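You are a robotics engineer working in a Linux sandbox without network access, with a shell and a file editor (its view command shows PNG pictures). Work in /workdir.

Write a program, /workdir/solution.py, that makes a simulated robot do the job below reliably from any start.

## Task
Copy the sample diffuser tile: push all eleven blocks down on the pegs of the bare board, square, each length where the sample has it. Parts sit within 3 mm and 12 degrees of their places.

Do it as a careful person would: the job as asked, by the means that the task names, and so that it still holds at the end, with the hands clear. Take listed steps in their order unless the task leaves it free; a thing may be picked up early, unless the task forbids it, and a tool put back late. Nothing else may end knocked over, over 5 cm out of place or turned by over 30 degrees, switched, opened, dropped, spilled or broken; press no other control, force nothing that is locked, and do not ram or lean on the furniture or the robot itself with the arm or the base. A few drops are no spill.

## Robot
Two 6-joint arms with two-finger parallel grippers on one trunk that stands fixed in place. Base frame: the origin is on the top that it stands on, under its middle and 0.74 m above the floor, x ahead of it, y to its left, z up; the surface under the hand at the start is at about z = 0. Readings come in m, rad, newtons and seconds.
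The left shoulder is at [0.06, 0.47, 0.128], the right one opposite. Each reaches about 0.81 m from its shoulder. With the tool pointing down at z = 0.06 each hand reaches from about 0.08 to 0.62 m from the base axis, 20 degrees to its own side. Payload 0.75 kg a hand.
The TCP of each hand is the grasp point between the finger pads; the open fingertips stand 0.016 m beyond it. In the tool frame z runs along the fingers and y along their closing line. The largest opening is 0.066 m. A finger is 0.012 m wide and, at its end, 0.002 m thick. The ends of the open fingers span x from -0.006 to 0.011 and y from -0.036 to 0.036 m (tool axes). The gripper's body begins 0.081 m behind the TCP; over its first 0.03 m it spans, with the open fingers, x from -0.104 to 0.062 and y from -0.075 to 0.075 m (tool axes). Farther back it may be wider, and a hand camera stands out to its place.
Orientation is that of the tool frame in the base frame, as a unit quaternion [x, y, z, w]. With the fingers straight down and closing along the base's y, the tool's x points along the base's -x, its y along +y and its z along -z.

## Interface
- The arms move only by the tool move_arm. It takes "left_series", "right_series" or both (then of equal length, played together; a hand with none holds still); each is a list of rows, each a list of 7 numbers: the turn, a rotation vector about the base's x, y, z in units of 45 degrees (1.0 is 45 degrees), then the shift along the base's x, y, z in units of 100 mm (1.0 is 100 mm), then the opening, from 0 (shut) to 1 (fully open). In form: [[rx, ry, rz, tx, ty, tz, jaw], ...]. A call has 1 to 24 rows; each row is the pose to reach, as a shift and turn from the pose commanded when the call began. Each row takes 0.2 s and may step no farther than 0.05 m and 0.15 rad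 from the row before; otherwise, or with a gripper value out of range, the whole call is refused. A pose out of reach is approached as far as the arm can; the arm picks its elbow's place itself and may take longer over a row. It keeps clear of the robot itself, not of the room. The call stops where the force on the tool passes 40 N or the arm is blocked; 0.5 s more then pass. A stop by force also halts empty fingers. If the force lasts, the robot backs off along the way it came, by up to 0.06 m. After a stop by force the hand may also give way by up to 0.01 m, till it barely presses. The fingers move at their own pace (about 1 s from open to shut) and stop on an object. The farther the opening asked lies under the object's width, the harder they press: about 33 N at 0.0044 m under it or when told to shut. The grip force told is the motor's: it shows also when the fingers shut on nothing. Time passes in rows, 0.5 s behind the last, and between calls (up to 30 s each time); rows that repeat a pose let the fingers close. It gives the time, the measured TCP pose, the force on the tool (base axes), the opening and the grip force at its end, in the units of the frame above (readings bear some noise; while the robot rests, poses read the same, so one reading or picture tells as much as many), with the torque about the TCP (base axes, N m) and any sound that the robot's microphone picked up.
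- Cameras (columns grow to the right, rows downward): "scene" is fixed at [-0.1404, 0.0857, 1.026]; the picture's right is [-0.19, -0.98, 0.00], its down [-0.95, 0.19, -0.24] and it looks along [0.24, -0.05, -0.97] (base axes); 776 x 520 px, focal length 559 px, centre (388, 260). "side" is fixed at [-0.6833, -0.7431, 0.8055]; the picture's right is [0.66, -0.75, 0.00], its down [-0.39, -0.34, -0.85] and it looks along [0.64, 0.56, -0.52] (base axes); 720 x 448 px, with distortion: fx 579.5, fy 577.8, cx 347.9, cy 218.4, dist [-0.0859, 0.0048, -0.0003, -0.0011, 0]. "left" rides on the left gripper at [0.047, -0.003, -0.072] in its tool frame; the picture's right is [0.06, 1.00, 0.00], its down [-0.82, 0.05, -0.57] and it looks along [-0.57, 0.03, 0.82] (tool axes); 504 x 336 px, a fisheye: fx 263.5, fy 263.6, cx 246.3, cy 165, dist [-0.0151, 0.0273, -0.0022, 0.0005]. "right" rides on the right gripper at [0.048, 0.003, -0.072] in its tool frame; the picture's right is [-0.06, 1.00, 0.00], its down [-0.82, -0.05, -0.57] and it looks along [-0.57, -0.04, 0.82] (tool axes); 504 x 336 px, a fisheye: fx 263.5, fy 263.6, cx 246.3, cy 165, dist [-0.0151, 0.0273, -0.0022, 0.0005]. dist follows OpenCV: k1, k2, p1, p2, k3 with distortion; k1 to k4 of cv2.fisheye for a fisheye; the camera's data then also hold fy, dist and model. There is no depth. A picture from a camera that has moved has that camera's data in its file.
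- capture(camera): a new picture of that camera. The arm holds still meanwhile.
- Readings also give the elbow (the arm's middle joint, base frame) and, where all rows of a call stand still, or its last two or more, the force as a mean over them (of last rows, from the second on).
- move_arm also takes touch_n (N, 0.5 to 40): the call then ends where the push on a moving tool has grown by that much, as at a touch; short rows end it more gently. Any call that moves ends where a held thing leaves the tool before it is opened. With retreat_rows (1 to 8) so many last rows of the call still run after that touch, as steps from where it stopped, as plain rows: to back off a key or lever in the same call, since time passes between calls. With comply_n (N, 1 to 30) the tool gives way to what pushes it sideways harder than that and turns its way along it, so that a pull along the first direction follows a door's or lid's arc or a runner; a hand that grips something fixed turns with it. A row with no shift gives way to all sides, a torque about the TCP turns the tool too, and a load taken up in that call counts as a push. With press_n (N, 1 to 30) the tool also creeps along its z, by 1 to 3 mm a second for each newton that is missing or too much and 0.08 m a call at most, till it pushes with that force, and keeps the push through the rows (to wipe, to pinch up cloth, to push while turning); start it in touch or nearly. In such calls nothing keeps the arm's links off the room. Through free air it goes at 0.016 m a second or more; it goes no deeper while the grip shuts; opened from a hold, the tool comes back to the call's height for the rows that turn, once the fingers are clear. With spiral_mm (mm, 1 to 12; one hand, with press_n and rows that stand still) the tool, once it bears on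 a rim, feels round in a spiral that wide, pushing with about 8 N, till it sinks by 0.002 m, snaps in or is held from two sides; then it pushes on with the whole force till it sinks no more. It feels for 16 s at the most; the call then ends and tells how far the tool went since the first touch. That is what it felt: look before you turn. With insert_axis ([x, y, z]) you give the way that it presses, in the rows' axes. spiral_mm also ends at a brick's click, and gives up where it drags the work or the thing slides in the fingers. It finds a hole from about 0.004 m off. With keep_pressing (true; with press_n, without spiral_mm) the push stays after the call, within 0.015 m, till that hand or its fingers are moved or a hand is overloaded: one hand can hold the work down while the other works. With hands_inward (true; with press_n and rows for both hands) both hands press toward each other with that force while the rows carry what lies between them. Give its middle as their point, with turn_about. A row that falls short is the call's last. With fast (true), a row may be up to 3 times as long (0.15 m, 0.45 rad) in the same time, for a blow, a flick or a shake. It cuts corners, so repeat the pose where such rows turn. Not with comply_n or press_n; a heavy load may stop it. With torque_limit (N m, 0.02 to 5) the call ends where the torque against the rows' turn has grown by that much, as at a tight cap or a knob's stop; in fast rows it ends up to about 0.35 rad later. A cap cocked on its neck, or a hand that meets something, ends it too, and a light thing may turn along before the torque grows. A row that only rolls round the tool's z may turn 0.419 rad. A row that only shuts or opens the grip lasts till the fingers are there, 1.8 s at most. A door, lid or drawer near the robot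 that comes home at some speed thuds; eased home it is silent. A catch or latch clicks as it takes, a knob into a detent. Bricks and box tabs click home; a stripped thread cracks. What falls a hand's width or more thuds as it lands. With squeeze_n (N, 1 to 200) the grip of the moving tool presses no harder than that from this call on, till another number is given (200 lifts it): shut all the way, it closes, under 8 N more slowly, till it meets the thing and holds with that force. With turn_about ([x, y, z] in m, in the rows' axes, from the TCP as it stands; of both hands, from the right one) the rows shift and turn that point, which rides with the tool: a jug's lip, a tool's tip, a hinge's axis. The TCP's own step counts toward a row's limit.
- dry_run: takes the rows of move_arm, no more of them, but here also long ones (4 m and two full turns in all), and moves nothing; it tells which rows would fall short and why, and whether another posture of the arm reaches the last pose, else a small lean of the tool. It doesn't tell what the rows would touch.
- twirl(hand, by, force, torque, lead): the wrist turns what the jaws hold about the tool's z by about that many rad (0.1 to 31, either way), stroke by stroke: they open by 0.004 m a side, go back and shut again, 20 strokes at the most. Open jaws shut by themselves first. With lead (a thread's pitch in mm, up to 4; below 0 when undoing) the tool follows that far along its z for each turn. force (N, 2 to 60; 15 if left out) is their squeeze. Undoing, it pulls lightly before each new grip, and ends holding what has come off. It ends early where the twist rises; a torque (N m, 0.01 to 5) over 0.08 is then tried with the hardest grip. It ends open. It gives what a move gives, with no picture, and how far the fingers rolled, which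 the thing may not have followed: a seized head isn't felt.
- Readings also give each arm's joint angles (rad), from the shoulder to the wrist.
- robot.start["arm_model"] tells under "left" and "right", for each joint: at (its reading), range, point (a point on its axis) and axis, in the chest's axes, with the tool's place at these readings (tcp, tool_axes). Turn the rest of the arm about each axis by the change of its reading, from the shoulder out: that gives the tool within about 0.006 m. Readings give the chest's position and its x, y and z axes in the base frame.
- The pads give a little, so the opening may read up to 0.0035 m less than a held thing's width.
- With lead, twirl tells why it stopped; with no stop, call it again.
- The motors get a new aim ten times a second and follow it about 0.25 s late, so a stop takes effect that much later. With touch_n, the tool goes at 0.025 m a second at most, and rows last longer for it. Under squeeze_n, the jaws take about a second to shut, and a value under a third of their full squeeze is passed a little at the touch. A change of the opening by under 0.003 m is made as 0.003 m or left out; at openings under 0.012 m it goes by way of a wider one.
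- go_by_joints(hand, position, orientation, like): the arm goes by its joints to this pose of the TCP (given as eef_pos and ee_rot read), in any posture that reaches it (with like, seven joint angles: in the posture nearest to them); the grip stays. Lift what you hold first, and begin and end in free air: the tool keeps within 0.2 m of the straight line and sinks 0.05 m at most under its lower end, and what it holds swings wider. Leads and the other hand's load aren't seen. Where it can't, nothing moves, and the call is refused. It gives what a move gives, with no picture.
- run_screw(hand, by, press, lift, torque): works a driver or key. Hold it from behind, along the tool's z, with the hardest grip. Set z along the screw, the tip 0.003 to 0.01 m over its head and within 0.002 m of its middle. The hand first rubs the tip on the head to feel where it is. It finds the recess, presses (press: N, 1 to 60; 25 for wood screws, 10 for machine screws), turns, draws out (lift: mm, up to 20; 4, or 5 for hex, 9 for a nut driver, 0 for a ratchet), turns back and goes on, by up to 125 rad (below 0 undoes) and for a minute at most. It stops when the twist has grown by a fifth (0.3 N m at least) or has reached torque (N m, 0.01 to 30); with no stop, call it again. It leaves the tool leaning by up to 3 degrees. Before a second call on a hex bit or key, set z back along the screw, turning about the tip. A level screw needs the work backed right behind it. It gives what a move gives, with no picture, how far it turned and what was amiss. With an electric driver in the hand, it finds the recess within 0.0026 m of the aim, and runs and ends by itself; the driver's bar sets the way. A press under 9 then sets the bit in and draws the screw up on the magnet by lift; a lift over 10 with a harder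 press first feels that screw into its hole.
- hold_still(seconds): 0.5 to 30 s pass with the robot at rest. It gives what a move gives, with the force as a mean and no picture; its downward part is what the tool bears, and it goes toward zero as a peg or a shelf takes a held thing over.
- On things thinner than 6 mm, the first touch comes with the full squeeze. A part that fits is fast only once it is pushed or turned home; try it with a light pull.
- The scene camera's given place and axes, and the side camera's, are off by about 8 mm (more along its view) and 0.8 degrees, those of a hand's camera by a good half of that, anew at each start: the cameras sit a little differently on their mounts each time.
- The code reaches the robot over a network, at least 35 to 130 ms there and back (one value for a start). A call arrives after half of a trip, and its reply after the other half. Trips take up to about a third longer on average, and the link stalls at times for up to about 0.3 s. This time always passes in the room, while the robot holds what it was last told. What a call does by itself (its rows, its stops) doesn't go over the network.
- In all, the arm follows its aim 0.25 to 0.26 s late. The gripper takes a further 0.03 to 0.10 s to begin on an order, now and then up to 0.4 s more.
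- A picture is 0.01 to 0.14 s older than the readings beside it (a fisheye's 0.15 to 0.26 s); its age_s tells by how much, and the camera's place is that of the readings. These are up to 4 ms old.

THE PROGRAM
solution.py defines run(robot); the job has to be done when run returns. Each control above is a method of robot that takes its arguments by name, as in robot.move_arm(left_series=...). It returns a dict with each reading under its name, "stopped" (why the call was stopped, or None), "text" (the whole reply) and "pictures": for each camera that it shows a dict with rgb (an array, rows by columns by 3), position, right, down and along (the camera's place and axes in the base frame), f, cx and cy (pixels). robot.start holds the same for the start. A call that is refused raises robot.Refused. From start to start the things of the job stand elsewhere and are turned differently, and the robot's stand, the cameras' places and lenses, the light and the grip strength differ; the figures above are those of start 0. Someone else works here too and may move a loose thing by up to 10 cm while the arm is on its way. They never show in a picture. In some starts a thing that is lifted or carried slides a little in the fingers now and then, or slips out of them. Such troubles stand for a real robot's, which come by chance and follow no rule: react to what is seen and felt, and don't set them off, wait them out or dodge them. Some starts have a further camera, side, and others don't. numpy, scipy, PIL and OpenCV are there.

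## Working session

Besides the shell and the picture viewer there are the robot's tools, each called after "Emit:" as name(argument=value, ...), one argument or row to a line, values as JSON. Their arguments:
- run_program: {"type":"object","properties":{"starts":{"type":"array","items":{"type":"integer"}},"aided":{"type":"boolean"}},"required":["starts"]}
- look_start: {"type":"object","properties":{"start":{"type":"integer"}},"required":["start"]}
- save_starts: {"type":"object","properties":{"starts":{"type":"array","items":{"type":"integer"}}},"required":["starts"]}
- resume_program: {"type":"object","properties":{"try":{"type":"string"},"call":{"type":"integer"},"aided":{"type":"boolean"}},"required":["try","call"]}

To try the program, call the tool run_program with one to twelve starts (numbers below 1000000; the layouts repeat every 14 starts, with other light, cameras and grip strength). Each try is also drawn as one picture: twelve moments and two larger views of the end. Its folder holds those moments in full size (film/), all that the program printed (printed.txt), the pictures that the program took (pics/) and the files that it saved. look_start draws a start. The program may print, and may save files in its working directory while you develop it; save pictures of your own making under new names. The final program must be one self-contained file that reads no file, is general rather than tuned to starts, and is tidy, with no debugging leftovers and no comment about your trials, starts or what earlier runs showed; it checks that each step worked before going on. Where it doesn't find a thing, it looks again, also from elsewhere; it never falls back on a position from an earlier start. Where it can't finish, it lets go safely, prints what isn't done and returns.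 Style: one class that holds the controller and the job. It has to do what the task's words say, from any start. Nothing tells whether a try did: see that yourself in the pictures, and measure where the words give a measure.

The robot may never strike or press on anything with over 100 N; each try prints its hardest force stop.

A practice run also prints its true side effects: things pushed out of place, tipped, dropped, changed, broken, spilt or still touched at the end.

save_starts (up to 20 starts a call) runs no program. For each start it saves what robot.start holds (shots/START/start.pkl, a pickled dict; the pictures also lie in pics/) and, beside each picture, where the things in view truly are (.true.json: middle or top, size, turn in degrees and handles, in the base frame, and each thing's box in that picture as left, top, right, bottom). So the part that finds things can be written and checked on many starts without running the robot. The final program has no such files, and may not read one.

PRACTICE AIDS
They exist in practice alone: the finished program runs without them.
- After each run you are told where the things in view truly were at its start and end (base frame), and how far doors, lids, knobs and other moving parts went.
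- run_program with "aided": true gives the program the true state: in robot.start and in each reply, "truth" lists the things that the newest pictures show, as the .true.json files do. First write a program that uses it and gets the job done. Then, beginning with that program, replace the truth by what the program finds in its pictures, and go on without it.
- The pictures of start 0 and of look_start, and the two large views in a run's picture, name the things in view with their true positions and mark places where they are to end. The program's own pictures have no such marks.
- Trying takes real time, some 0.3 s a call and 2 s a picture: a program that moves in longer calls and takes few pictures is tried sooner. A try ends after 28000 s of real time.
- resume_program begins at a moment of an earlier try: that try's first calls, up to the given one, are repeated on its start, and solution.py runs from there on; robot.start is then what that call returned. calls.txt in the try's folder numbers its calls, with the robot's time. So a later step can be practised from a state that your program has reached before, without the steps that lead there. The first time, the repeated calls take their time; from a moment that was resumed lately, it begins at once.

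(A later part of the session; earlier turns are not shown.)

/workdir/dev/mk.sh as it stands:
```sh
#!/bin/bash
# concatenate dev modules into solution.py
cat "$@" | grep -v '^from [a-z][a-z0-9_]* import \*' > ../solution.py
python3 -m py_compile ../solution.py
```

```bash
cd /workdir; ls; wc -l src/*; cat mk.sh; cat src/a_head.py
```

```text
__pycache__
dev
final.py
mk.sh
pics
runs
shots
solution.py
src
src_v1
src_v2
start0
tmp
  292 src/a_head.py
  400 src/b_see.py
  183 src/c_job.py
  233 src/d_look.py
  378 src/e_work.py
 1486 total
#!/bin/bash
cd /workdir
cat src/a_head.py src/b_see.py src/c_job.py src/d_look.py src/e_work.py > final.py
cat final.py dev/dbg.py dev/dbg2.py > solution.py
sed "s/^TRACE = .*/import sys; TRACE = sys.stdout/" solution.py > dev/lib.py
python3 -m py_compile solution.py
"""Copy the sample diffuser tile: seat all eleven blocks on the pegs of the bare board.

The program keeps a map of the table. Each picture is fitted to that map by the edges of the blocks and
the board, which gives the true place of the hand and of the block that it holds. Blocks are seated from
short to long, so that the fingers always stay above the neighbours.
"""
import itertools
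from types import SimpleNamespace as Record

import cv2
import numpy as np
from scipy.ndimage import maximum_filter1d
from scipy.optimize import linear_sum_assignment
from scipy.spatial.transform import Rotation

# The kit, in metres. A block's frame lies in the middle of its drilled end, with z along its length.
SIDE = 0.036
LENGTH = {'beige': 0.030, 'orange': 0.055, 'teal': 0.080, 'brown': 0.105}
PLATE = (0.138, 0.176, 0.018)
PEG_HEIGHT, PEG_RADIUS = 0.012, 0.0038
CELLS = np.array([(0.038 * i, 0.038 * j, PLATE[2]) for i in (1, 0, -1) for j in (1.5, 0.5, -0.5, -1.5)])
TABLE = ((-0.09, 0.58), (-0.55, 0.55))
CARTON = (0.16, 0.24, 0.12)
SIGN_STEPS = ((0.0, 0.16, 0.07), (0.017, 0.126, 0.14), (0.027, 0.066, 0.213))  # middle, depth, height
SIGN_WIDTH = 0.22
SIGN_CELLS = CELLS[:, :1] * (0.70, 0, 1.10) + CELLS[:, 1:2] * (0, 1.32, 0) + (-0.026, 0, 0.10)

# Colours relative to the table: chroma (log R/G, log G/B) from and to, its spread, log brightness range.
PAINT = (('table', (-0.01, -0.03), (0.02, 0.03), 0.045, (-0.9, 0.5)),
         ('dark', (-0.02, -0.03), (0.07, 0.09), 0.07, (-4.0, -0.9)),
         ('beige', (0.06, 0.15), (0.13, 0.28), 0.045, (-1.0, 0.7)),
         ('beige', (0.13, 0.28), (0.22, 0.44), 0.045, (-1.6, -0.1)),
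         ('orange', (0.21, 0.40), (0.35, 0.60), 0.055, (-0.2, 0.4)),
         ('orange', (0.35, 0.58), (0.65, 0.95), 0.08, (-1.8, 0.2)),
         ('brown', (0.24, 0.17), (0.46, 0.36), 0.05, (-2.4, -0.3)),
         ('teal', (-0.35, 0.01), (-1.2, 0.08), 0.09, (-2.2, 0.3)))
BLENDS = {'card': ['beige', 'orange'], 'kit': list(LENGTH)}
MISTAKEN = {'beige': ['orange', 'brown', 'glare'], 'orange': ['beige', 'brown', 'glare'],
            'brown': ['orange', 'beige', 'dark'], 'teal': ['dark']}  # what a paint can pass for in shade or glare

# The robot. FINGER is the outline of one shut finger as the hand camera sees it, in the tool frame.
JOINTS = [0, 1, 3, 4, 5, 6]
FINGERTIP, PAD = 0.016, 0.010  # how far beyond the TCP the fingers end, and where they bear
GRIP_DEPTH = 0.014  # how far below a block's top they bear
FULL_OPENING, OPENING = 0.066, 0.057
FINGER = 1e-3 * np.array([(-31.6, -7.1, -60), (-5, 0, 16), (5, 0, 16), (5, -1.3, 16), (14, -21.8, -30),
                          (21, -22, -42), (21, -90, -42), (-10, -90, -90), (-40, -9.3, -84)])
SAG = 1e-3 * np.array([0, -18, -3, 0, 0, 0])  # first guess of the aim that each joint needs to stay put (rad)
PLAY = 1e-3 * np.array([4, 12, 8.5, 1.5, 2.5, 4])  # and of its friction lag
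SCATTER = 1e-3 * np.array([1.2, 2.5, 3, 1.5, 3, 2])  # how far from its aim a joint comes to rest
# Ways to hold a block: the hand's lean from its length toward the camera (degrees), and the cost of that.
ALONG = ((0, 0), (12, 1), (24, 2.5), (-12, 2.5), (-24, 5), (36, 6))
ASLANT = ((55, 0), (65, 0.5), (45, 0.5), (75, 1.5), (-35, 2), (-45, 3))
ACROSS = ((90, 0), (-90, 0), (70, 1), (-70, 1), (110, 1), (-110, 1))
CLEARANCE, SLIDE = 0.022, 0.014  # room left under a travelling hand, and more under a block that may slide
SHOULDER_RADIUS = 0.085
STATIONS = ((0.06, 0.29, -90), (0.2, 0.3, -60), (0.22, 0.2, 150), (0.2, 0.3, 20))  # to search from: x, y, yaw
REST = np.array([0.25, 0.47, 0.27])
DOWN = np.diag([-1.0, 1.0, -1.0, 1.0])
UP = np.array([0.0, 0.0, 1.0])
DEGREE = np.pi / 180
QUARTERS = np.array([np.linalg.matrix_power([[0, -1, 0, 0], [1, 0, 0, 0], [0, 0, 1, 0], [0, 0, 0, 1]], n)
                     for n in range(4)])


# ---------------------------------------------------------------------------------------------- geometry

def pose(position=(0, 0, 0), rotation=(0, 0, 0)):
    """A 4x4 pose (or a stack of them) from a position and a rotation vector."""
    position, rotation = np.broadcast_arrays(np.asarray(position, float), np.asarray(rotation, float))
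    T = np.tile(np.eye(4), position.shape[:-1] + (1, 1))
    T[..., :3, :3] = Rotation.from_rotvec(np.array(rotation).reshape(-1, 3)).as_matrix().reshape(T[..., :3, :3].shape)
    T[..., :3, 3] = position
    return T


def frame(axes, position):
    """The pose whose x, y and z axes are nearest to the given ones."""
    u, _, v = np.linalg.svd(np.transpose(axes))
    T = pose(position)
    T[:3, :3] = u @ v
    return T


def on_table(x, y, yaw):
    return pose((x, y, 0), yaw * UP)


def raised(T, height):
    return pose(height * UP) @ T


def invert(T):
    return np.linalg.inv(T)


def apply(T, points):
    return np.asarray(points) @ np.swapaxes(T[..., :3, :3], -1, -2) + T[..., None, :3, 3]


def gap(A, B):
    """The shift and the turn, along the base's axes, that take pose B to pose A."""
    turn = Rotation.from_matrix(A[..., :3, :3] @ np.swapaxes(B[..., :3, :3], -1, -2)).as_rotvec()
    return np.concatenate([A[..., :3, 3] - B[..., :3, 3], turn], -1)


def shifted(T, change, pivot=None):
    """Pose T after a shift and a turn about the pivot (its own origin if none is given)."""
    pivot = T[..., :3, 3] if pivot is None else pivot
    return pose(pivot + change[..., :3], change[..., 3:]) @ pose(-pivot) @ T


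def strides(changes):
    """The lengths of shifts and turns, in steps of 3 cm or 0.1 rad."""
    return np.maximum(np.linalg.norm(changes[:, :3], axis=1) / 0.03, np.linalg.norm(changes[:, 3:], axis=1) / 0.1)


def in_steps(poses):
    """Poses along the line through the given ones, a step apart at most; the first is left out."""
    changes = gap(poses[1:], poses[:-1])
    marks = np.r_[0, np.cumsum(strides(changes) + 1e-9)]
    places = np.interp(np.linspace(0, marks[-1], int(marks[-1]) + 2)[1:], marks, np.arange(len(poses)))
    index = np.minimum(places.astype(int), len(changes) - 1)
    return shifted(poses[index], changes[index] * (places - index)[:, None])


def yaw_of(T):
    return np.arctan2(T[1, 0], T[0, 0])


def wrapped(angle, period=np.pi / 2):
    return (angle + period / 2) % period - period / 2


def grid(*axes):
    return np.stack(np.meshgrid(*axes, indexing='ij'), -1)


def box(kind, size, T):
    """A body: a box that stands on its frame. The tag makes bodies compare by identity."""
    half = np.array([size[0] / 2, size[1] / 2, 0])
    return Record(tag=object(), kind=kind, T=T, low=-half, high=half + size[2] * UP, pegs=[], seen=0,
                  inverted=False, doubtful=True, tumbled=False, hole_unknown=False)


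def block(kind, T):
    return box(kind, (SIDE, SIDE, LENGTH[kind]), T)


def corners(body):
    """The corners of a body, and of two cuts across its length."""
    return apply(body.T, grid(*map(np.linspace, body.low, body.high, (2, 2, 4))).reshape(-1, 3))


def middle(body):
    return corners(body).mean(0)


def standing(body):
    return body.T[2, 2] > 0.7


def laid(kind):
    """The pose of a block that lies along x, about the origin."""
    return pose((-LENGTH[kind] / 2, 0, SIDE / 2), (0, np.pi / 2, 0))


def other_end(body):
    """The frame that a block would have if its other end were the drilled one."""
    return body.T @ pose(LENGTH[body.kind] * UP, (np.pi, 0, 0))


def settle(body, T):
    """Note where a block has come to rest. Unless it stands on its head, its frame is in its drilled end."""
    body.T = T
    if body.inverted and not standing(body):
        body.T, body.inverted = other_end(body), False


def hits(body, eye, rays):
    """How far along each ray it meets the body; infinite where it misses."""
    R = body.T[:3, :3]
    origin, direction = (eye - body.T[:3, 3]) @ R, rays @ R + 1e-12
    a, b = (body.low - origin) / direction, (body.high - origin) / direction
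    enter, leave = np.minimum(a, b).max(-1), np.maximum(a, b).min(-1)
    return np.where((enter < leave) & (enter > 0), enter, np.inf)


# -------------------------------------------------------------------------------------------- kinematics

def forward(arm, q):
    """Tool poses and Jacobians for a stack of joint angles."""
    T = pose(np.zeros((len(q), 3)))
    points, axes = [], []
    for point, axis, angle in zip(arm.points, arm.axes, (q - arm.at).T):
        points.append(apply(T, [point])[:, 0])
        axes.append(T[:, :3, :3] @ axis)
        T = T @ pose(point, angle[:, None] * axis) @ pose(-point)
    T = T @ arm.home
    columns = [np.c_[np.cross(axis, T[:, :3, 3] - point), axis] for point, axis in zip(points, axes)]
    return T, np.stack(columns, -1)


def inverse(arm, poses, seed=None, spare=0.15):
    """Joint angles for a stack of tool poses, and which poses are in reach with so many rad to spare."""
    if seed is None:
        out, rest = poses[:, :2, 3] - arm.points[0, :2], arm.home[:2, 3] - arm.points[0, :2]
        swing = wrapped(np.arctan2(out[:, 1], out[:, 0]) - np.arctan2(rest[1], rest[0]), 2 * np.pi)
        q = np.tile([0.0, 0.2, 1.3, 0.0, 1.6, 0.0], (len(poses), 1))
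        q[:, 0] = arm.at[0] + swing * arm.axes[0, 2]
        T, J = forward(arm, q)
        q[:, 5] = gap(poses, T)[:, 5] * J[:, 5, 5]
    else:
        q = np.broadcast_to(seed, (len(poses), 6)).copy()
    for _ in range(16):
        T, J = forward(arm, q)
        error = gap(poses, T)
        if np.abs(error).max() < 1e-6:
            break
        Jt = np.swapaxes(J, 1, 2)
        step = np.linalg.solve(Jt @ J + 1e-6 * np.eye(6), Jt @ error[..., None])[..., 0]
        q += step / np.maximum(1, np.abs(step).max(1, keepdims=True) / 0.4)
        q[:, 2] = np.maximum(q[:, 2], arm.limits[2, 0])
    if seed is None:
        q[:, 5] = wrapped(q[:, 5], 2 * np.pi)
    within = np.minimum(q - arm.limits[:, 0], arm.limits[:, 1] - q).min(1) > spare
    return q, within & (np.abs(error).max(1) < 1e-4)


def rest_pose(arm):
    return pose(REST * (1, arm.side, 1)) @ DOWN


def gripper_points(opening):
    """Points on the undersides of the fingers, the camera and the gripper's body, in the tool frame."""
    points = []
    for back in np.linspace(0, 0.07, 8):
        for x, y in itertools.product((-0.005 - 0.36 * back, 0.005 + 0.24 * back), (0, 0.002 + 0.42 * back)):
            points += [(x, side * (opening / 2 + min(y, 0.025)), FINGERTIP - back) for side in (-1, 1)]
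    rail = grid(np.linspace(-0.035, 0.035, 5), np.linspace(-0.075, 0.075, 9), [-0.081])
    bracket = grid(np.linspace(-0.104, 0.062, 10), np.linspace(-0.04, 0.04, 5), [-0.081])
    camera = grid([0.035, 0.06], [-0.015, 0.015], [-0.062])
    rear = grid([-0.04, 0.04], [-0.04, 0.04], [-0.12, -0.16, -0.2])
    return np.concatenate([points] + [part.reshape(-1, 3) for part in (rail, bracket, camera, rear)])


def hold_on(kind, pitch):
    """The four tool poses, in a block's frame, that grip its top or, from the side, its middle."""
    height = LENGTH[kind] - GRIP_DEPTH if pitch not in dict(ACROSS) else LENGTH[kind] / 2
    return QUARTERS @ pose(height * UP) @ DOWN @ pose(rotation=(0, -pitch * DEGREE, 0)) @ pose(-PAD * UP)


def between_pads(grip):
    """The nearest pose in the tool frame at which two sides of a block lie flat on the pads."""
    side = grip[:3, np.abs(grip[1, :2]).argmax()]
    T = shifted(grip, np.r_[0, 0, 0, np.cross(side, (0, np.sign(side[1]), 0))], PAD * UP)
    T[1, 3] = 0
    return T


def room(arm, poses, points):
    """How far, at each tool pose, points keep from the robot's leaning mast and from the arm's shoulder."""
    x, y, z = np.moveaxis(apply(poses, points), -1, 0)
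    mast = np.minimum(np.hypot(x + 0.15 * z, y) - 0.02, np.maximum(np.hypot(x, y) - 0.05, z - 0.05))
    shoulder = np.hypot(x - arm.points[0, 0], y - arm.points[0, 1])[..., points[:, 0] > -0.06] - SHOULDER_RADIUS
    return np.minimum(mast.min(-1), shoulder.min(-1))


def relief(bodies, margin):
    """A function that tells how high the bodies stand within the margin of any points."""
    origin, cell = np.array([-0.3, -0.7]), 0.002
    heights = np.zeros((700, 550), np.float32)
    pegs = [box('beige', (2 * PEG_RADIUS, 2 * PEG_RADIUS, PEG_HEIGHT), body.T @ pose(CELLS[peg]))
            for body in bodies for peg in body.pegs]
    for points in sorted(map(corners, bodies + pegs), key=lambda points: points[:, 2].max()):
        hull = cv2.convexHull(np.int32(np.round(16 * (points[:, :2] - origin) / cell)))
        cv2.fillConvexPoly(heights, hull, points[:, 2].max(), shift=4)
    width = 2 * int(margin / cell) + 1
    heights = cv2.dilate(heights, cv2.getStructuringElement(cv2.MORPH_ELLIPSE, (width, width)))

    def height_at(points):
        index = np.clip(np.round((points[..., :2] - origin) / cell).astype(int), 0, (549, 699))
        return heights[index[..., 1], index[..., 0]]
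    return height_at


def vacant(points, bodies, margin):
    """Which points lie over the table, farther than the margin from all the bodies."""
    low, high = np.transpose(TABLE)
    return ((points[..., :2] > low) & (points[..., :2] < high)).all(-1) & (relief(bodies, margin)(points) == 0)
```

```bash
cd /workdir; cat src/b_see.py
```

```text
# ---------------------------------------------------------------------------------------------- pictures

def camera_pose(picture):
    return frame([picture['right'], picture['down'], picture['along']], picture['position'])


def project(picture, points):
    """Pixels of points given in the camera's frame; far outside the picture for those behind it."""
    depth = np.maximum(points[..., 2:], 1e-4)
    flat = points[..., :2] / depth
    radius = np.linalg.norm(flat, axis=-1, keepdims=True) + 1e-12
    if picture.get('model') == 'fisheye':
        angle = np.arctan(radius)
        flat = flat / radius * angle * np.polyval([*picture['dist'][::-1], 1], angle ** 2)
    elif picture.get('dist') is not None:
        k1, k2, _, _, k3 = picture['dist']
        flat = flat * np.polyval([k3, k2, k1, 1], np.minimum(radius, 1.2) ** 2)
    return flat * (picture['f'], picture.get('fy', picture['f'])) + (picture['cx'], picture['cy'])


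def pixels(view, points):
    return project(view.picture, (points - view.T[:3, 3]) @ view.T[:3, :3])


def sample(image, spots):
    """Interpolated values of an image at any array of pixels."""
    flat = np.clip(spots, -10, 1e4).astype(np.float32).reshape(-1, 2)
    rows = np.concatenate([flat, np.zeros((512 - len(flat) % 512, 2), np.float32)]).reshape(-1, 512, 2)
    values = cv2.remap(image, rows, None, cv2.INTER_LINEAR, borderMode=cv2.BORDER_CONSTANT)
    return values.reshape(-1, *image.shape[2:])[:len(flat)].reshape(spots.shape[:-1] + image.shape[2:])


def make_view(picture, T, white=None):
    """A picture with the camera's pose and, for each paint, how likely each pixel is to show it."""
    rgb = picture['rgb'].astype(np.float32)
    view = Record(picture=picture, T=T, rgb=cv2.GaussianBlur(rgb, (0, 0), 0.6), clear=np.ones_like(rgb[..., 0]))
    view.clear[:3] = view.clear[-3:] = view.clear[:, :3] = view.clear[:, -3:] = 0
    soft = cv2.GaussianBlur(rgb, (0, 0), 0.9)
    colour = np.log(soft + 5) @ np.float32([[1, 0, 1 / 3], [-1, 1, 1 / 3], [0, -1, 1 / 3]])
    spots = pixels(view, grid(np.arange(-0.06, 0.56, 0.005), np.arange(-0.5, 0.5, 0.005), [0.0]))
    view.white = table_colour(sample(colour, spots)[sample(view.clear, spots) > 0.5], white)
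    colour -= view.white

    # Overexposed wood has lost part of its chroma; give it back.
    burnt = np.clip((soft - 232) / 12, 0, 1) * np.clip(colour[..., 1:2] / 0.04 - 1, 0, 1)
    colour[..., 1] += burnt[..., 1] * np.maximum(0.2 - colour[..., 1], 0)
    colour[..., 0] += burnt[..., 0] * np.maximum(0.5 * colour[..., 1] - colour[..., 0], 0)

    red, yellow, light = cv2.split(colour)
    likeness = {}
    for kind, (r0, y0), (r1, y1), spread, bounds in PAINT:
        along = ((red - r0) * (r1 - r0) + (yellow - y0) * (y1 - y0)) / ((r1 - r0) ** 2 + (y1 - y0) ** 2)
        along = np.clip(along, 0, 1)
        miss = ((red - r0 - along * (r1 - r0)) ** 2 + (yellow - y0 - along * (y1 - y0)) ** 2) / spread ** 2
        miss = 1 + (miss + ((light - np.clip(light, *bounds)) / 0.15) ** 2) / 4
        likeness[kind] = np.maximum(likeness.get(kind, 0), 1 / (miss * miss * miss))
    total = sum(likeness.values()) + 0.03
    view.paint = {kind: value / total for kind, value in likeness.items()}
    view.paint['glare'] = np.clip((soft[..., 0] - 232) / 12, 0, 1)
    return view


def table_colour(colours, known):
    """The commonest nearly grey colour; once that is known, only its brightness is taken anew."""
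    if known is not None:
        alike = (np.hypot(*(colours - known)[:, :2].T) < 0.04) & (np.abs(colours[:, 2] - known[2]) < 0.6)
        return np.float32([*known[:2], np.median(colours[alike, 2])]) if alike.sum() > 100 else known
    colours = colours[colours[:, 2] > np.percentile(colours[:, 2], 90) - 0.8]
    counts, edges, _ = np.histogram2d(colours[:, 0], colours[:, 1], 40, [[-0.25, 0.25]] * 2)
    peak = np.unravel_index(cv2.GaussianBlur(counts, (0, 0), 1.2).argmax(), counts.shape)
    return np.median(colours[np.hypot(*(colours[:, :2] - edges[list(peak)] - 0.006).T) < 0.035], 0)


def cover(view, polygon):
    """Leave a polygon of the picture, and a few pixels round it, out of account."""
    mask = cv2.fillPoly(np.zeros(view.clear.shape, np.uint8), [np.int32(np.round(polygon))], 1)
    free = 1 - cv2.dilate(mask, np.ones((7, 7)))
    view.clear = view.clear * free
    view.paint = {kind: value * free for kind, value in view.paint.items()}


def finger_line(opening, side, places):
    """Points along a finger's outline; whole numbers among the places are its corners."""
    points = np.stack([np.interp(places, np.arange(len(FINGER)), column) for column in FINGER.T], 1)
    return (points - (0, opening / 2, 0)) * (1, side, 1)


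def calibrate_mount(pictures, mount, opening):
    """The hand camera's true pose in the tool frame, from where the dark fingers appear."""
    brightest = np.max([picture['rgb'].max(2) for picture in pictures], 0).astype(np.float32)
    light = np.log(cv2.GaussianBlur(brightest, (0, 0), 0.7) + 10)
    places = np.r_[2:16, 24:30] / 8 + 1 / 16
    points, ahead = (apply(invert(mount), np.concatenate([finger_line(opening, side, places + lead)
                                                          for side in (1, -1)])) for lead in (0, 0.01))
    along = project(pictures[0], ahead) - project(pictures[0], points)
    outward = along[:, ::-1] * (1, -1) / np.linalg.norm(along, axis=1, keepdims=True)
    outward[:len(places)] *= -1
    best = np.zeros(3)
    for step, span in ((0.002, 5), (0.0005, 2), (0.0001, 1)):
        shifts = best + step * grid(*[np.arange(-9, 10)] * 3).reshape(-1, 3)
        spots = project(pictures[0], points + shifts[:, None])
        contrast = sample(light, spots + span * outward) - sample(light, spots - span * outward)
        best = shifts[np.clip(contrast, -0.8, 0.8).mean(1).argmax()]
    return mount @ pose(-best)


# ------------------------------------------------------------------------------- finding things by colour

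def votes(view, kind, points):
    """Near 1 where points show this paint, near -1 where they show the table, else (or unseen) near 0."""
    paint = sum(view.paint[part] for part in BLENDS.get(kind, [kind]))
    return sample(paint - view.paint['table'], pixels(view, points))


def footprints(view, kind, size, known, most, step=0.002):
    """Scores (2 at best) and poses of the likeliest places, off the known bodies, for a box like this."""
    half = np.array(size[:2]) / 2
    soft = 0.003 + 0.08 * half.min()
    feet = grid(*[np.arange(low - 0.1, high + 0.1, step) for low, high in TABLE], [0.0])[:, :, 0]
    levels = size[2] * np.linspace(0.05, 0.95, 2 + int(size[2] / 0.03))
    filled = np.min([votes(view, kind, feet + level * UP) for level in levels], 0)
    reach = int((np.hypot(*half) + 3 * soft) / step)
    window = grid(*[step * np.arange(-reach, reach + 1)] * 2)
    period = np.pi / 2 if size[0] == size[1] else np.pi
    yaws = np.arange(-period / 2, period / 2, soft / half.max() * 0.8)
    scores = []
    for yaw in yaws:
        beyond = (np.abs(window @ on_table(0, 0, yaw)[:2, :2]) - half).max(-1) / soft
        core, ring = np.clip(-beyond, 0, 1) * (beyond > -4), np.clip(beyond, 0, 1) * (beyond < 2.6)
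        inner, outer = (cv2.filter2D(filled, -1, np.float32(part / part.sum())) for part in (core, ring))
        scores.append(inner - outer - 0.5 * np.abs(inner + outer))
    scores = np.array(scores)
    best, found = np.where(vacant(feet, known, 0.6 * half.min()), scores.max(0), np.float32(-2)), []
    for _ in range(most):
        i, j = np.unravel_index(best.argmax(), best.shape)
        found.append((best[i, j], on_table(*feet[i, j, :2], yaws[scores[:, i, j].argmax()])))
        cv2.circle(best, (int(j), int(i)), int(1.6 * half.min() / step), -2, -1)
    return found


def rim_votes(view, body, inset, motions=np.eye(4)):
    """Votes for a ring of columns just within a body's sides (beyond them for a negative inset)."""
    size = body.high - body.low - (2 * inset, 2 * inset, 0)
    feet = grid(*[np.linspace(-s / 2, s / 2, 3 + int(s / 0.04)) for s in size[:2]], [0.0])[:, :, 0]
    feet = np.concatenate([feet[0], feet[-1], feet[1:-1, 0], feet[1:-1, -1]])
    ends = [apply(motions @ body.T, feet + part * size[2] * UP) for part in (0.1, 0.9)]
    return np.minimum(*[votes(view, body.kind, points) for points in ends])


def best_slide(view, bodies, shift, turn=0):
    """The slide over the table, within this shift and turn, that best matches the bodies' colours."""
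    steps = np.arange(-shift, shift + 1e-4, 0.003)
    changes = grid(steps, steps, [0], [0], [0], np.arange(-turn, turn + 1, 5) * DEGREE).reshape(-1, 6)
    motions = shifted(np.eye(4), changes, middle(bodies[0]))
    score = -2 * ((changes[:, :2] / shift) ** 2).sum(1)
    for body in bodies:
        score += rim_votes(view, body, 0.004, motions).sum(1) - rim_votes(view, body, -0.005, motions).sum(1)
    return motions[score.argmax()]


def read_tile(views, T):
    """The block on each cell of a tile at pose T that explains the pictures best, and how well."""
    kinds = list(LENGTH)
    plate, depths, paints = box('beige', PLATE, T), [], []
    probes = apply(T, grid(*[np.arange(-0.09, 0.09, 0.008)] * 2, np.arange(0.01, 0.13, 0.022)).reshape(-1, 3))
    for view in views:
        eye = view.T[:3, 3]
        depths.append([[hits(block(kind, T @ pose(cell)), eye, probes - eye) for kind in kinds] for cell in CELLS]
                      + [[hits(plate, eye, probes - eye)] * len(kinds)])
        paints.append([sample(view.paint[kind], pixels(view, probes)) for kind in kinds + ['table']])
    depths, paints = np.concatenate(depths, -1), np.concatenate(paints, -1)
    gain = paints[:-1] - paints[-1]

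    def merit(choice):
        depth = depths[np.arange(len(choice)), choice]
        seen = gain[choice[depth.argmin(0)], np.arange(depth.shape[1])]
        return (seen - 0.3 * paints.sum(0))[np.isfinite(depth.min(0))].sum()

    choice = np.zeros(len(CELLS) + 1, int)
    for cell in list(range(len(CELLS)))[::-1] * 3:
        trials = [np.where(np.arange(len(choice)) == cell, k, choice) for k in range(len(kinds))]
        choice = max(trials, key=merit)
    blocks = [block(kinds[k], T @ pose(cell)) for k, cell in zip(choice, CELLS)]
    return merit(choice) - merit(0 * choice), [plate] + blocks


def find_sample(view, known):
    """The plate and the blocks of the finished tile."""
    tiles = []
    for (_, T), turn in itertools.product(footprints(view, 'kit', PLATE, known, 2, 0.004), (0, np.pi / 2)):
        T = on_table(*T[:2, 3], wrapped(yaw_of(T) + turn, np.pi))
        tile = [box('beige', PLATE, best_slide(view, [box('kit', PLATE, T)], 0.045, 20) @ T)]
        for _ in range(2):
            tile = read_tile([view], tile[0].T)[1]
            edges = fit(view, tile, [(tile, middle(tile[0]), spread(0.01, yaw=8))])
        tiles.append((read_tile([view], tile[0].T)[0] * share(edges.found) ** 2, tile))
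    return max(tiles, key=lambda pair: pair[0])[1]


def peg_shade(view, board):
    """For each cell, how much the picture varies where a peg would stand."""
    ring = PEG_RADIUS * grid([-1.3, -0.6, 0, 0.6, 1.3], [-1.3, -0.6, 0, 0.6, 1.3], [0, 1, 2]).reshape(-1, 3)
    spots = pixels(view, apply(board.T, CELLS[:, None] + ring))
    light, clear = np.log(sample(view.rgb, spots) + 10), sample(view.clear, spots).min(1)
    return np.where(clear > 0.9, light.std(1).sum(1), 0.2)


def hole_shade(view, body):
    """How much darker the middle of a block's top is than the wood about it; 0 if it isn't in plain view."""
    angles = np.arange(12) * np.pi / 6
    rings = np.c_[np.cos(angles), np.sin(angles), 0 * angles] * [[[0.0028]], [[0.006]]] + body.high[2] * UP
    points, eye = apply(body.T, rings.reshape(-1, 3)), view.T[:3, 3]
    spots, to_eye = pixels(view, points), eye - points.mean(0)
    if to_eye @ body.T[:3, 2] < 0.35 * np.linalg.norm(to_eye) or sample(view.clear, spots).min() < 0.9:
        return 0
    inner, outer = np.log(sample(view.rgb, spots) + 10).mean(1).reshape(2, -1)
    return np.median((outer + np.roll(outer, 6)) / 2 - inner)


def find_sign(view, pattern, known):
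    """The steps of a stair that encloses the sign which shows this pattern; none if it isn't seen."""
    places = grid(*[np.arange(low, high, 0.008) for low, high in TABLE], [0.0]).reshape(-1, 3)
    places = places[vacant(places, known, 0.06)]
    best, T = 0.35, None
    for yaw in np.arange(-60, 61, 8) * DEGREE:
        cells = zip(pattern, apply(on_table(0, 0, yaw), SIGN_CELLS))
        score = np.mean([votes(view, kind, places + cell) for kind, cell in cells], 0)
        if score.max() > best:
            best, T = score.max(), on_table(*places[score.argmax(), :2], yaw)
    return [box('card', (depth, SIGN_WIDTH, height), T @ pose((x, 0, 0)))
            for x, depth, height in SIGN_STEPS if T is not None]


# ------------------------------------------------------------------------------- measuring things by edges

def outline(body, view, spacing):
    """Points on the edges and peg feet that face the camera: body frame, direction, peg number or -1."""
    eye, focal = apply(invert(body.T), [view.T[:3, 3]])[0], view.picture['f']
    bounds, rows = np.array([body.low, body.high]), [np.zeros((0, 7))]
    for k, a, b in itertools.product(range(3), (0, 1), (0, 1)):
        i, j = (k + 1) % 3, (k + 2) % 3
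        if (eye[i] > bounds[a, i]) == a or (eye[j] > bounds[b, j]) == b:
            ends = bounds.copy()
            ends[:, i], ends[:, j] = bounds[a, i], bounds[b, j]
            rays = (ends - eye) / np.linalg.norm(ends - eye, axis=1, keepdims=True)
            count = int(focal * np.linalg.norm(rays[0] - rays[1]) / spacing)
            points = ends[0] + np.outer(np.arange(count) + 0.5, ends[1] - ends[0]) / max(count, 1)
            rows.append(np.c_[points, np.tile([*np.eye(3)[k], -1], (count, 1))])
    for peg in body.pegs:
        to_eye = eye - CELLS[peg]
        radius = focal * PEG_RADIUS / np.linalg.norm(to_eye)
        if radius > 3.5:
            arc = np.arctan2(to_eye[1], to_eye[0]) + np.linspace(-1.4, 1.4, int(3 * radius / spacing) + 2)
            out = np.c_[np.cos(arc), np.sin(arc), 0 * arc]
            rows.append(np.c_[CELLS[peg] + PEG_RADIUS * out, np.cross(UP, out), np.full(len(arc), peg)])
    rows = np.concatenate(rows)
    return rows[:, :3], rows[:, 3:6], rows[:, 6].astype(int)


def find_edges(view, bodies, reach):
    """For points on the visible edges of the bodies: the likeliest places across them, within reach."""
    eye = view.T[:3, 3]
    parts = [outline(body, view, 3.0 if reach < 5 else 5.0) for body in bodies]
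    owner = np.concatenate([np.full(len(part[0]), i) for i, part in enumerate(parts)])
    local, along, peg = (np.concatenate(column) for column in zip(*parts))
    poses = np.array([body.T for body in bodies])[owner]
    points = apply(poses, local[:, None])[:, 0]
    along = (poses[:, :3, :3] @ along[..., None])[..., 0]
    spots = pixels(view, points)
    seen = sample(view.clear, spots) > 0.9
    seen[seen] = np.min([hits(body, eye, points[seen] - eye) for body in bodies], 0) > 0.995
    owner, local, along, peg, points, spots = (a[seen] for a in (owner, local, along, peg, points, spots))

    tangent = pixels(view, points + 1e-4 * along) - spots
    tangent /= np.linalg.norm(tangent, axis=1, keepdims=True) + 1e-12
    normal = tangent[:, ::-1] * (1, -1)
    offsets = np.arange(-reach - 1, reach + 1.01, 0.5)
    line = spots[:, None] + offsets[:, None] * normal[:, None]
    profile = sum(sample(view.rgb, line + k * tangent[:, None]) for k in (-1, 0, 1)) / 3
    line, light = line[:, 2:-2], profile[:, 1:-1].mean(2)
    slope = np.linalg.norm(profile[:, 2:] - profile[:, :-2], axis=2)
    before, here, after = slope[:, :-2], slope[:, 1:-1], slope[:, 2:]
    peak = (here > before) & (here >= after)
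    place = offsets[2:-2] + 0.25 * (before - after) / np.where(peak, before - 2 * here + after, -1)
    strength = here ** 2 / (light[:, 1:-1] + 10)
    weight = peak * (strength > 0.09) * strength / (strength + 0.5) * sample(view.clear, line)
    weight[peg >= 0] *= (light[:, 2:] < light[:, :-2])[peg >= 0]

    # An edge counts for more where the paints on its two sides are those that the map predicts.
    across = np.cross(along, points - eye)
    across *= np.linalg.norm(points - eye, axis=1, keepdims=True) / view.picture['f'] / (
        np.linalg.norm(across, axis=1, keepdims=True) + 1e-12)
    across *= np.sign(((pixels(view, points + across) - spots) * normal).sum(1, keepdims=True))
    kinds = np.array([body.kind for body in bodies])
    for side in (-2.5, 2.5):
        depth = np.array([hits(body, eye, points + side * across - eye) for body in bodies])
        on_body = np.isfinite(depth.min(0))
        expected = np.where(on_body, kinds[depth.argmin(0)], kinds[owner])
        for kind in set(kinds):
            these = (expected == kind) & (peg < 0)
            match, *alike = (sample(view.paint[paint], line[these] + side * normal[these, None])
                             for paint in [kind] + MISTAKEN[kind])
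            weight[these] *= np.where(on_body[these, None], np.clip(2 * match + 0.6 * sum(alike), 0.05, 1),
                                      1 - 0.8 * match)
    best = np.argsort(-weight, 1)[:, :4]
    return Record(owner=owner, local=local, peg=peg, spots=spots, normal=normal,
                  place=np.take_along_axis(place, best, 1), weight=np.take_along_axis(weight, best, 1))


def fit(view, bodies, groups, reaches=(12, 6, 3, 2)):
    """Move groups of bodies, or the camera, till the bodies' edges lie on those in the picture.

    A group is its members (None for the camera), the point that it turns about, and how far it is
    expected to shift and turn. Returns the edge points, marked by whether an edge was found on them, and
    notes with each body what share of its points that holds for.
    """
    first = [body.T for body in bodies], view.T
    change = np.zeros((len(groups), 6))
    prior = np.concatenate([1 / np.maximum(spread, 1e-7) ** 2 for _, _, spread in groups])
    members = [None if group is None else [bodies.index(body) for body in group] for group, _, _ in groups]
    for reach in reaches:
        edges = find_edges(view, bodies, reach)
        for blur in np.geomspace(0.6 * reach, max(0.45, 0.17 * reach), 4):
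            points = apply(np.array([body.T for body in bodies])[edges.owner], edges.local[:, None])[:, 0]
            moved = [((pixels(view, points + step) - edges.spots) * edges.normal).sum(1)
                     for step in np.r_[np.zeros((1, 3)), 1e-5 * np.eye(3)]]
            slope = (np.stack(moved[1:], 1) - moved[0][:, None]) / 1e-5
            J = np.concatenate([np.c_[slope, np.cross(points - pivot, slope)]
                                * (-1 if group is None else np.isin(edges.owner, group)[:, None])
                                for group, (_, pivot, _) in zip(members, groups)], 1)
            miss = edges.place - moved[0][:, None]
            belief = edges.weight * np.exp(-0.5 * (miss / blur) ** 2)
            total = belief.sum(1)
            weighted = J.T * total / (total + 0.08) / (2 * blur) ** 2
            pull = weighted @ ((belief * miss).sum(1) / (total + 1e-9)) - prior * change.ravel()
            change += np.linalg.solve(weighted @ J + np.diag(prior), pull).reshape(-1, 6)
            poses, view.T = list(first[0]), first[1]
            for group, (_, pivot, _), step in zip(members, groups, change):
                motion = shifted(np.eye(4), step, pivot)
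                if group is None:
                    view.T = motion @ view.T
                for i in group or ():
                    poses[i] = motion @ poses[i]
            for body, T in zip(bodies, poses):
                body.T = T
    edges.found = total > 0.06
    for i, body in enumerate(bodies):
        body.seen = edges.found[edges.owner == i].sum() / max((edges.owner == i).sum(), 16)
    return edges


def find_tumbled(view, kind, known):
    """The best fit, near the camera, for a block that rests at any slant on or against the known bodies."""
    eye, solid = view.T[:3, 3], [body for body in known if body.kind in LENGTH]
    places = grid(*[np.arange(low, high, 0.005) for low, high in TABLE], [SIDE / 2]).reshape(-1, 3)
    places[:, 2] += relief(known, 0.01)(places)
    places = places[(np.linalg.norm(places - eye, axis=1) < 0.4) & (places[:, 2] < 0.13)]
    places = places[votes(view, kind, places) > 0.3]
    if not len(places):
        return None

    # Which way the edges run that the map doesn't explain, as doubled angles.
    fresh = view.clear.copy()
    for spot in find_edges(view, solid, 2).spots:
        cv2.circle(fresh, np.int32(spot + 0.5), 2, 0, -1)
    dx, dy = (cv2.Sobel(np.log(view.rgb + 10), -1, *order) for order in ((1, 0), (0, 1)))
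    field = np.dstack([(dy * dy - dx * dx).sum(2), -2 * (dx * dy).sum(2)])
    field = cv2.GaussianBlur(field * fresh[..., None] / (np.linalg.norm(field, axis=2, keepdims=True) + 0.1), (0, 0), 3)

    half, trials = np.array([SIDE, SIDE, LENGTH[kind]]) / 2, []
    sides = np.array([side for side in itertools.product((-1, 0, 1), repeat=3) if side.count(0) == 1])
    lines = half * (sides[:, None] + (sides == 0)[:, None] * np.linspace(-0.7, 0.7, 3)[:, None])
    for R in Rotation.random(1000, 0).as_matrix():
        spots = pixels(view, places[:, None, None] + lines @ R.T)
        run = spots[:, :, -1] - spots[:, :, 0]
        length = np.linalg.norm(run, axis=2) + 1e-6
        doubled = np.dstack([run[..., 0] ** 2 - run[..., 1] ** 2, 2 * run[..., 0] * run[..., 1]])
        facing = (((eye - places) @ R)[:, None] * sides > half).any(2)
        score = ((sample(field, spots).mean(2) * doubled).sum(2) / length * facing).sum(1) / (length * facing).sum(1)
        trials.append((score.max(), frame(R.T, places[score.argmax()]) @ pose(-half[2] * UP)))

    found, height_at = [], relief(known, 0)
    for _, T in sorted(trials, key=lambda pair: -pair[0])[:40]:
        body = block(kind, T)
        for reaches in ((8, 4), (3, 2)):
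            edges = fit(view, solid + [body], [([body], middle(body), spread(0.005, 0.01, 10, 10))], reaches)
        if middle(body)[2] > height_at(middle(body)) and (edges.owner == len(solid)).sum() > 40:
            body.T, body.tumbled = max(body.T, other_end(body), key=lambda T: T[2, 2]), True
            found.append(body)
    return max(found, key=lambda body: body.seen, default=None)


def share(found):
    return found.sum() / max(len(found), 30)


def spread(shift=0.0, rise=0.0, tilt=0.0, yaw=0.0):
    return np.array([shift, shift, rise, tilt * DEGREE, tilt * DEGREE, yaw * DEGREE])
```

```bash
cd /workdir; cat src/c_job.py
```

```text
# --------------------------------------------------------------------------------------------- the robot

class TileBuilder:
    """The controller of both arms and the job. A step that fails raises RuntimeError and is tried anew."""

    def __init__(self, robot):
        self.robot = robot
        self.arms = [self.make_arm('left', 1), self.make_arm('right', -1)]
        self.take_readings(robot.start)
        self.scene = Record(T=camera_pose(robot.start['pictures']['scene']), white=None)
        self.board = None
        self.pattern, self.seated = {}, {}  # by cell: the length that belongs there, the block that is there
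        self.loose, self.sample, self.sign, self.carton = [], [], [], []

    def make_arm(self, name, side):
        start = self.robot.start
        model, chest = start['arm_model'][name], frame(start['chest axes'], start['chest position'])
        at, limits, points, axes = (np.array(model[key])[JOINTS] for key in ('at', 'range', 'point', 'axis'))
        home = chest @ frame(model['tool_axes'], model['tcp'])
        mount = invert(home) @ camera_pose(start['pictures'][name])
        return Record(name=name, side=side, at=at, limits=limits, points=apply(chest, points), home=home,
                      axes=axes @ chest[:3, :3].T / np.linalg.norm(axes, axis=1, keepdims=True),
                      told_mount=mount, mount=None, white=None, jaw=1.0, held=None, grip=None,
                      aim=at, friction=np.c_[SAG, PLAY], sightings=[], tried=[],
                      doubt=np.array([np.diag([0.008 ** 2, (0.3 * play) ** 2]) for play in PLAY]))

    # ----------------------------------------------------------------------------------------- moving

    def take_readings(self, reply):
        for arm in self.arms:
            arm.q = np.array(reply[arm.name + '_joint angles'])[JOINTS]
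            arm.opening = reply[arm.name + '_gripper_width']
            arm.force = np.array(reply[arm.name + '_contact_force'])

    def misreading(self, arm, q):
        """By how much the true joint angles exceed their readings near q, as the pictures have shown."""
        if not arm.sightings:
            return 0 * q
        places, errors = (np.array(column) for column in zip(*arm.sightings))
        apart = (((np.vstack([q, places[-1]])[:, None] - places) * (1, 1, 1, 1, 1, 0.3)) ** 2).sum(2)
        weights = 1 / (apart + 0.2 ** 2) ** 2
        usual = weights @ errors / weights.sum(1, keepdims=True)
        return usual[:-1] + (errors[-1] - usual[-1]) * np.exp(-apart[:-1, -1:] / 0.4 ** 2)

    def joints(self, arm):
        return arm.q + self.misreading(arm, arm.q[None])[0]

    def tool(self, arm):
        """Where the tool truly is."""
        return forward(arm, self.joints(arm)[None])[0][0]

    def rows(self, arm, aims):
        poses = forward(arm, np.vstack([arm.aim, aims]))[0]
        change = gap(poses[1:], poses[0])
        for before, turn in zip(change[:, 3:], change[1:, 3:]):
            if before @ turn < -2:  # past half a turn: keep counting the same way round
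                turn *= 1 - 2 * np.pi / np.linalg.norm(turn)
        rows = np.c_[change[:, 3:] / (np.pi / 4), 10 * change[:, :3], np.full(len(change), arm.jaw)]
        return {arm.name + '_series': rows.tolist()}

    def play(self, arm, aims, **options):
        """Command a series of joint aims. Returns whether the series ran to its end."""
        poses = forward(arm, np.vstack([arm.aim, aims]))[0]
        counts = 1 + (strides(gap(poses[1:], poses[:-1])) / 1.4).astype(int)
        aims = np.concatenate([np.linspace(a, b, n + 1)[1:] for a, b, n in zip([arm.aim, *aims], aims, counts)])
        for first in range(0, len(aims), 24):
            reply = self.robot.move_arm(**self.rows(arm, aims[first:first + 24]), **options)
            self.take_readings(reply)
            arm.aim = aims[first:first + 24][-1]
            whole = not reply['stopped'] and 'out of reach' not in reply['text']
            if options or not whole:
                self.reset_aim(arm)
            if arm.held and arm.opening < 0.8 * SIDE:
                arm.held = None
                raise RuntimeError('the block slipped out of the hand')
            if not whole:
                return False
        return True

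    def reset_aim(self, arm):
        """Command a known pose that keeps the arm where it is, for the rows that follow to count from."""
        for arm.aim in (arm.q + arm.friction[:, 0], arm.q):
            T = forward(arm, arm.aim[None])[0][0]
            try:
                return self.take_readings(self.robot.go_by_joints(
                    hand=arm.name, position=T[:3, 3].tolist(), like=np.insert(arm.aim, 2, 0).tolist(),
                    orientation=Rotation.from_matrix(T[:3, :3]).as_quat().tolist()))
            except self.robot.Refused:
                arm.doubt[:, 0, 0] += PLAY ** 2

    def follow(self, arm, path, free=True):
        """Take the joint readings along a path, aiming beyond it by the lag that friction causes."""
        lag, way, aims = arm.aim - arm.q, np.zeros(6), []
        for step, q in zip(np.diff(np.vstack([arm.q, path]), axis=0), path):
            moving = np.minimum(np.abs(step) / 0.001, 1)
            way += moving * (np.sign(step) - way)
            lag = lag + moving * (arm.friction[:, 0] + np.sign(step) * arm.friction[:, 1] - lag)
            aims.append(q + lag)
        arm.doubt[:, 0, 0] += (0.01 * np.linalg.norm(path[-1] - arm.q)) ** 2 + (0.2 * SCATTER) ** 2
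        if not self.play(arm, np.array(aims + aims[-1:])):
            raise RuntimeError(f'the {arm.name} arm was stopped on its way')
        for j in np.flatnonzero((np.abs(way) > 0.9) & (free and np.linalg.norm(arm.force) < 10)):
            h = np.array([1, way[j]])
            gain = arm.doubt[j] @ h / (h @ arm.doubt[j] @ h + SCATTER[j] ** 2)
            arm.friction[j] += gain * (arm.aim[j] - arm.q[j] - h @ arm.friction[j])
            arm.doubt[j] -= np.outer(gain, h @ arm.doubt[j])
        arm.friction = np.clip(arm.friction, np.c_[SAG - 0.02, 0.4 * PLAY], np.c_[SAG + 0.02, 2 * PLAY])

    def readings_for(self, arm, poses):
        """The joint readings that put the true tool at these poses, in steps as short as rows."""
        poses = in_steps(np.concatenate([self.tool(arm)[None], poses]))
        path = [self.joints(arm)]
        for T in poses:
            q, reached = inverse(arm, T[None], path[-1], 0)
            if not reached[0]:
                raise RuntimeError(f'the way is out of reach of the {arm.name} arm')
            path.append(q[0])
        return path[1:] - self.misreading(arm, np.array(path[1:]))

    def glide(self, arm, *poses):
        self.follow(arm, self.readings_for(arm, np.array(poses)))

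    def nudge(self, arm, goal, point, slack, free=True):
        """A small move toward a tool pose, by just those joints that gain more than their scatter costs.

        The slack tells what errors matter, in the turn and in the place of the given point.
        """
        (T,), (J,) = forward(arm, self.joints(arm)[None])
        lever, wanted = point - T[:3, 3], gap(goal, T)
        J[:3] += np.cross(J[3:].T, lever).T
        wanted[:3] += np.cross(wanted[3:], lever)
        J, wanted = J / slack[:, None], wanted / slack
        steps = []
        for used in itertools.product((0, 1), repeat=6):
            step = np.linalg.lstsq(J * used, wanted, rcond=None)[0]
            steps.append((((J @ step - wanted) ** 2).sum() + ((J * used * SCATTER) ** 2).sum(), step))
        step = min(steps[1:], key=lambda pair: pair[0])[1]
        count = 1 + int(np.abs(step).max() / 0.04)
        self.follow(arm, arm.q + np.outer(np.arange(1, count + 1) / count, step), free)

    def set_opening(self, arm, opening):
        arm.jaw = opening / FULL_OPENING
        self.play(arm, np.array([arm.aim] * 3))

    def bodies(self):
        return self.tile() + self.loose + self.scenery()

    def scenery(self):
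        return self.sample + self.sign + self.carton

    def tile(self):
        return [self.board, *self.seated.values()] if self.board else []

    def route(self, arm, start, goal, load=None, without=None):
        """Tool poses from start to goal that pass round the robot and low over all else, with a load."""
        ends = inverse(arm, np.array([start, goal]))[0]
        points = gripper_points(FULL_OPENING)
        if load is not None:
            points = np.concatenate([points, load - SLIDE * start[2, :3]])
        along, way = np.linspace(0, 1, 41)[:, None], goal[:3, 3] - start[:3, 3]
        poses = forward(arm, ends[0] + along * (ends[1] - ends[0]))[0]
        poses[:, :3, 3] = start[:3, 3] + along * way
        bulges = grid([0, 0.03, 0.06, 0.1], np.arange(-0.09, 0.1, 0.03), [0]).reshape(-1, 3)
        choices = pose(bulges[:, None] * np.sin(np.pi * along)) @ poses
        crowding = (np.maximum(0.07 - room(arm, choices, points), 0) ** 3).mean(1)
        poses = choices[(crowding + 1e-3 * (bulges ** 2).sum(1)).argmin()]
        places = apply(poses, points)
        lack = (relief([b for b in self.bodies() if b is not without], 0.018)(places) - places[..., 2]).max(1)
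        needed = maximum_filter1d(poses[:, 2, 3] + lack + CLEARANCE, 5)
        height = np.maximum(poses[:, 2, 3], needed)
        poses[:, 2, 3] = np.minimum(np.maximum.accumulate(height), np.maximum.accumulate(height[::-1])[::-1])
        return np.concatenate([poses, [goal]])

    def travel(self, arm, goal):
        load = apply(arm.grip @ invert(arm.held.T), corners(arm.held)) if arm.held else None
        self.glide(arm, *self.route(arm, self.tool(arm), goal, load))

    def make_way(self, arm=None):
        """Park the arms other than this one."""
        for other in self.arms:
            if other is not arm and np.linalg.norm(gap(rest_pose(other), self.tool(other))[:3]) > 0.05:
                self.travel(other, rest_pose(other))
```

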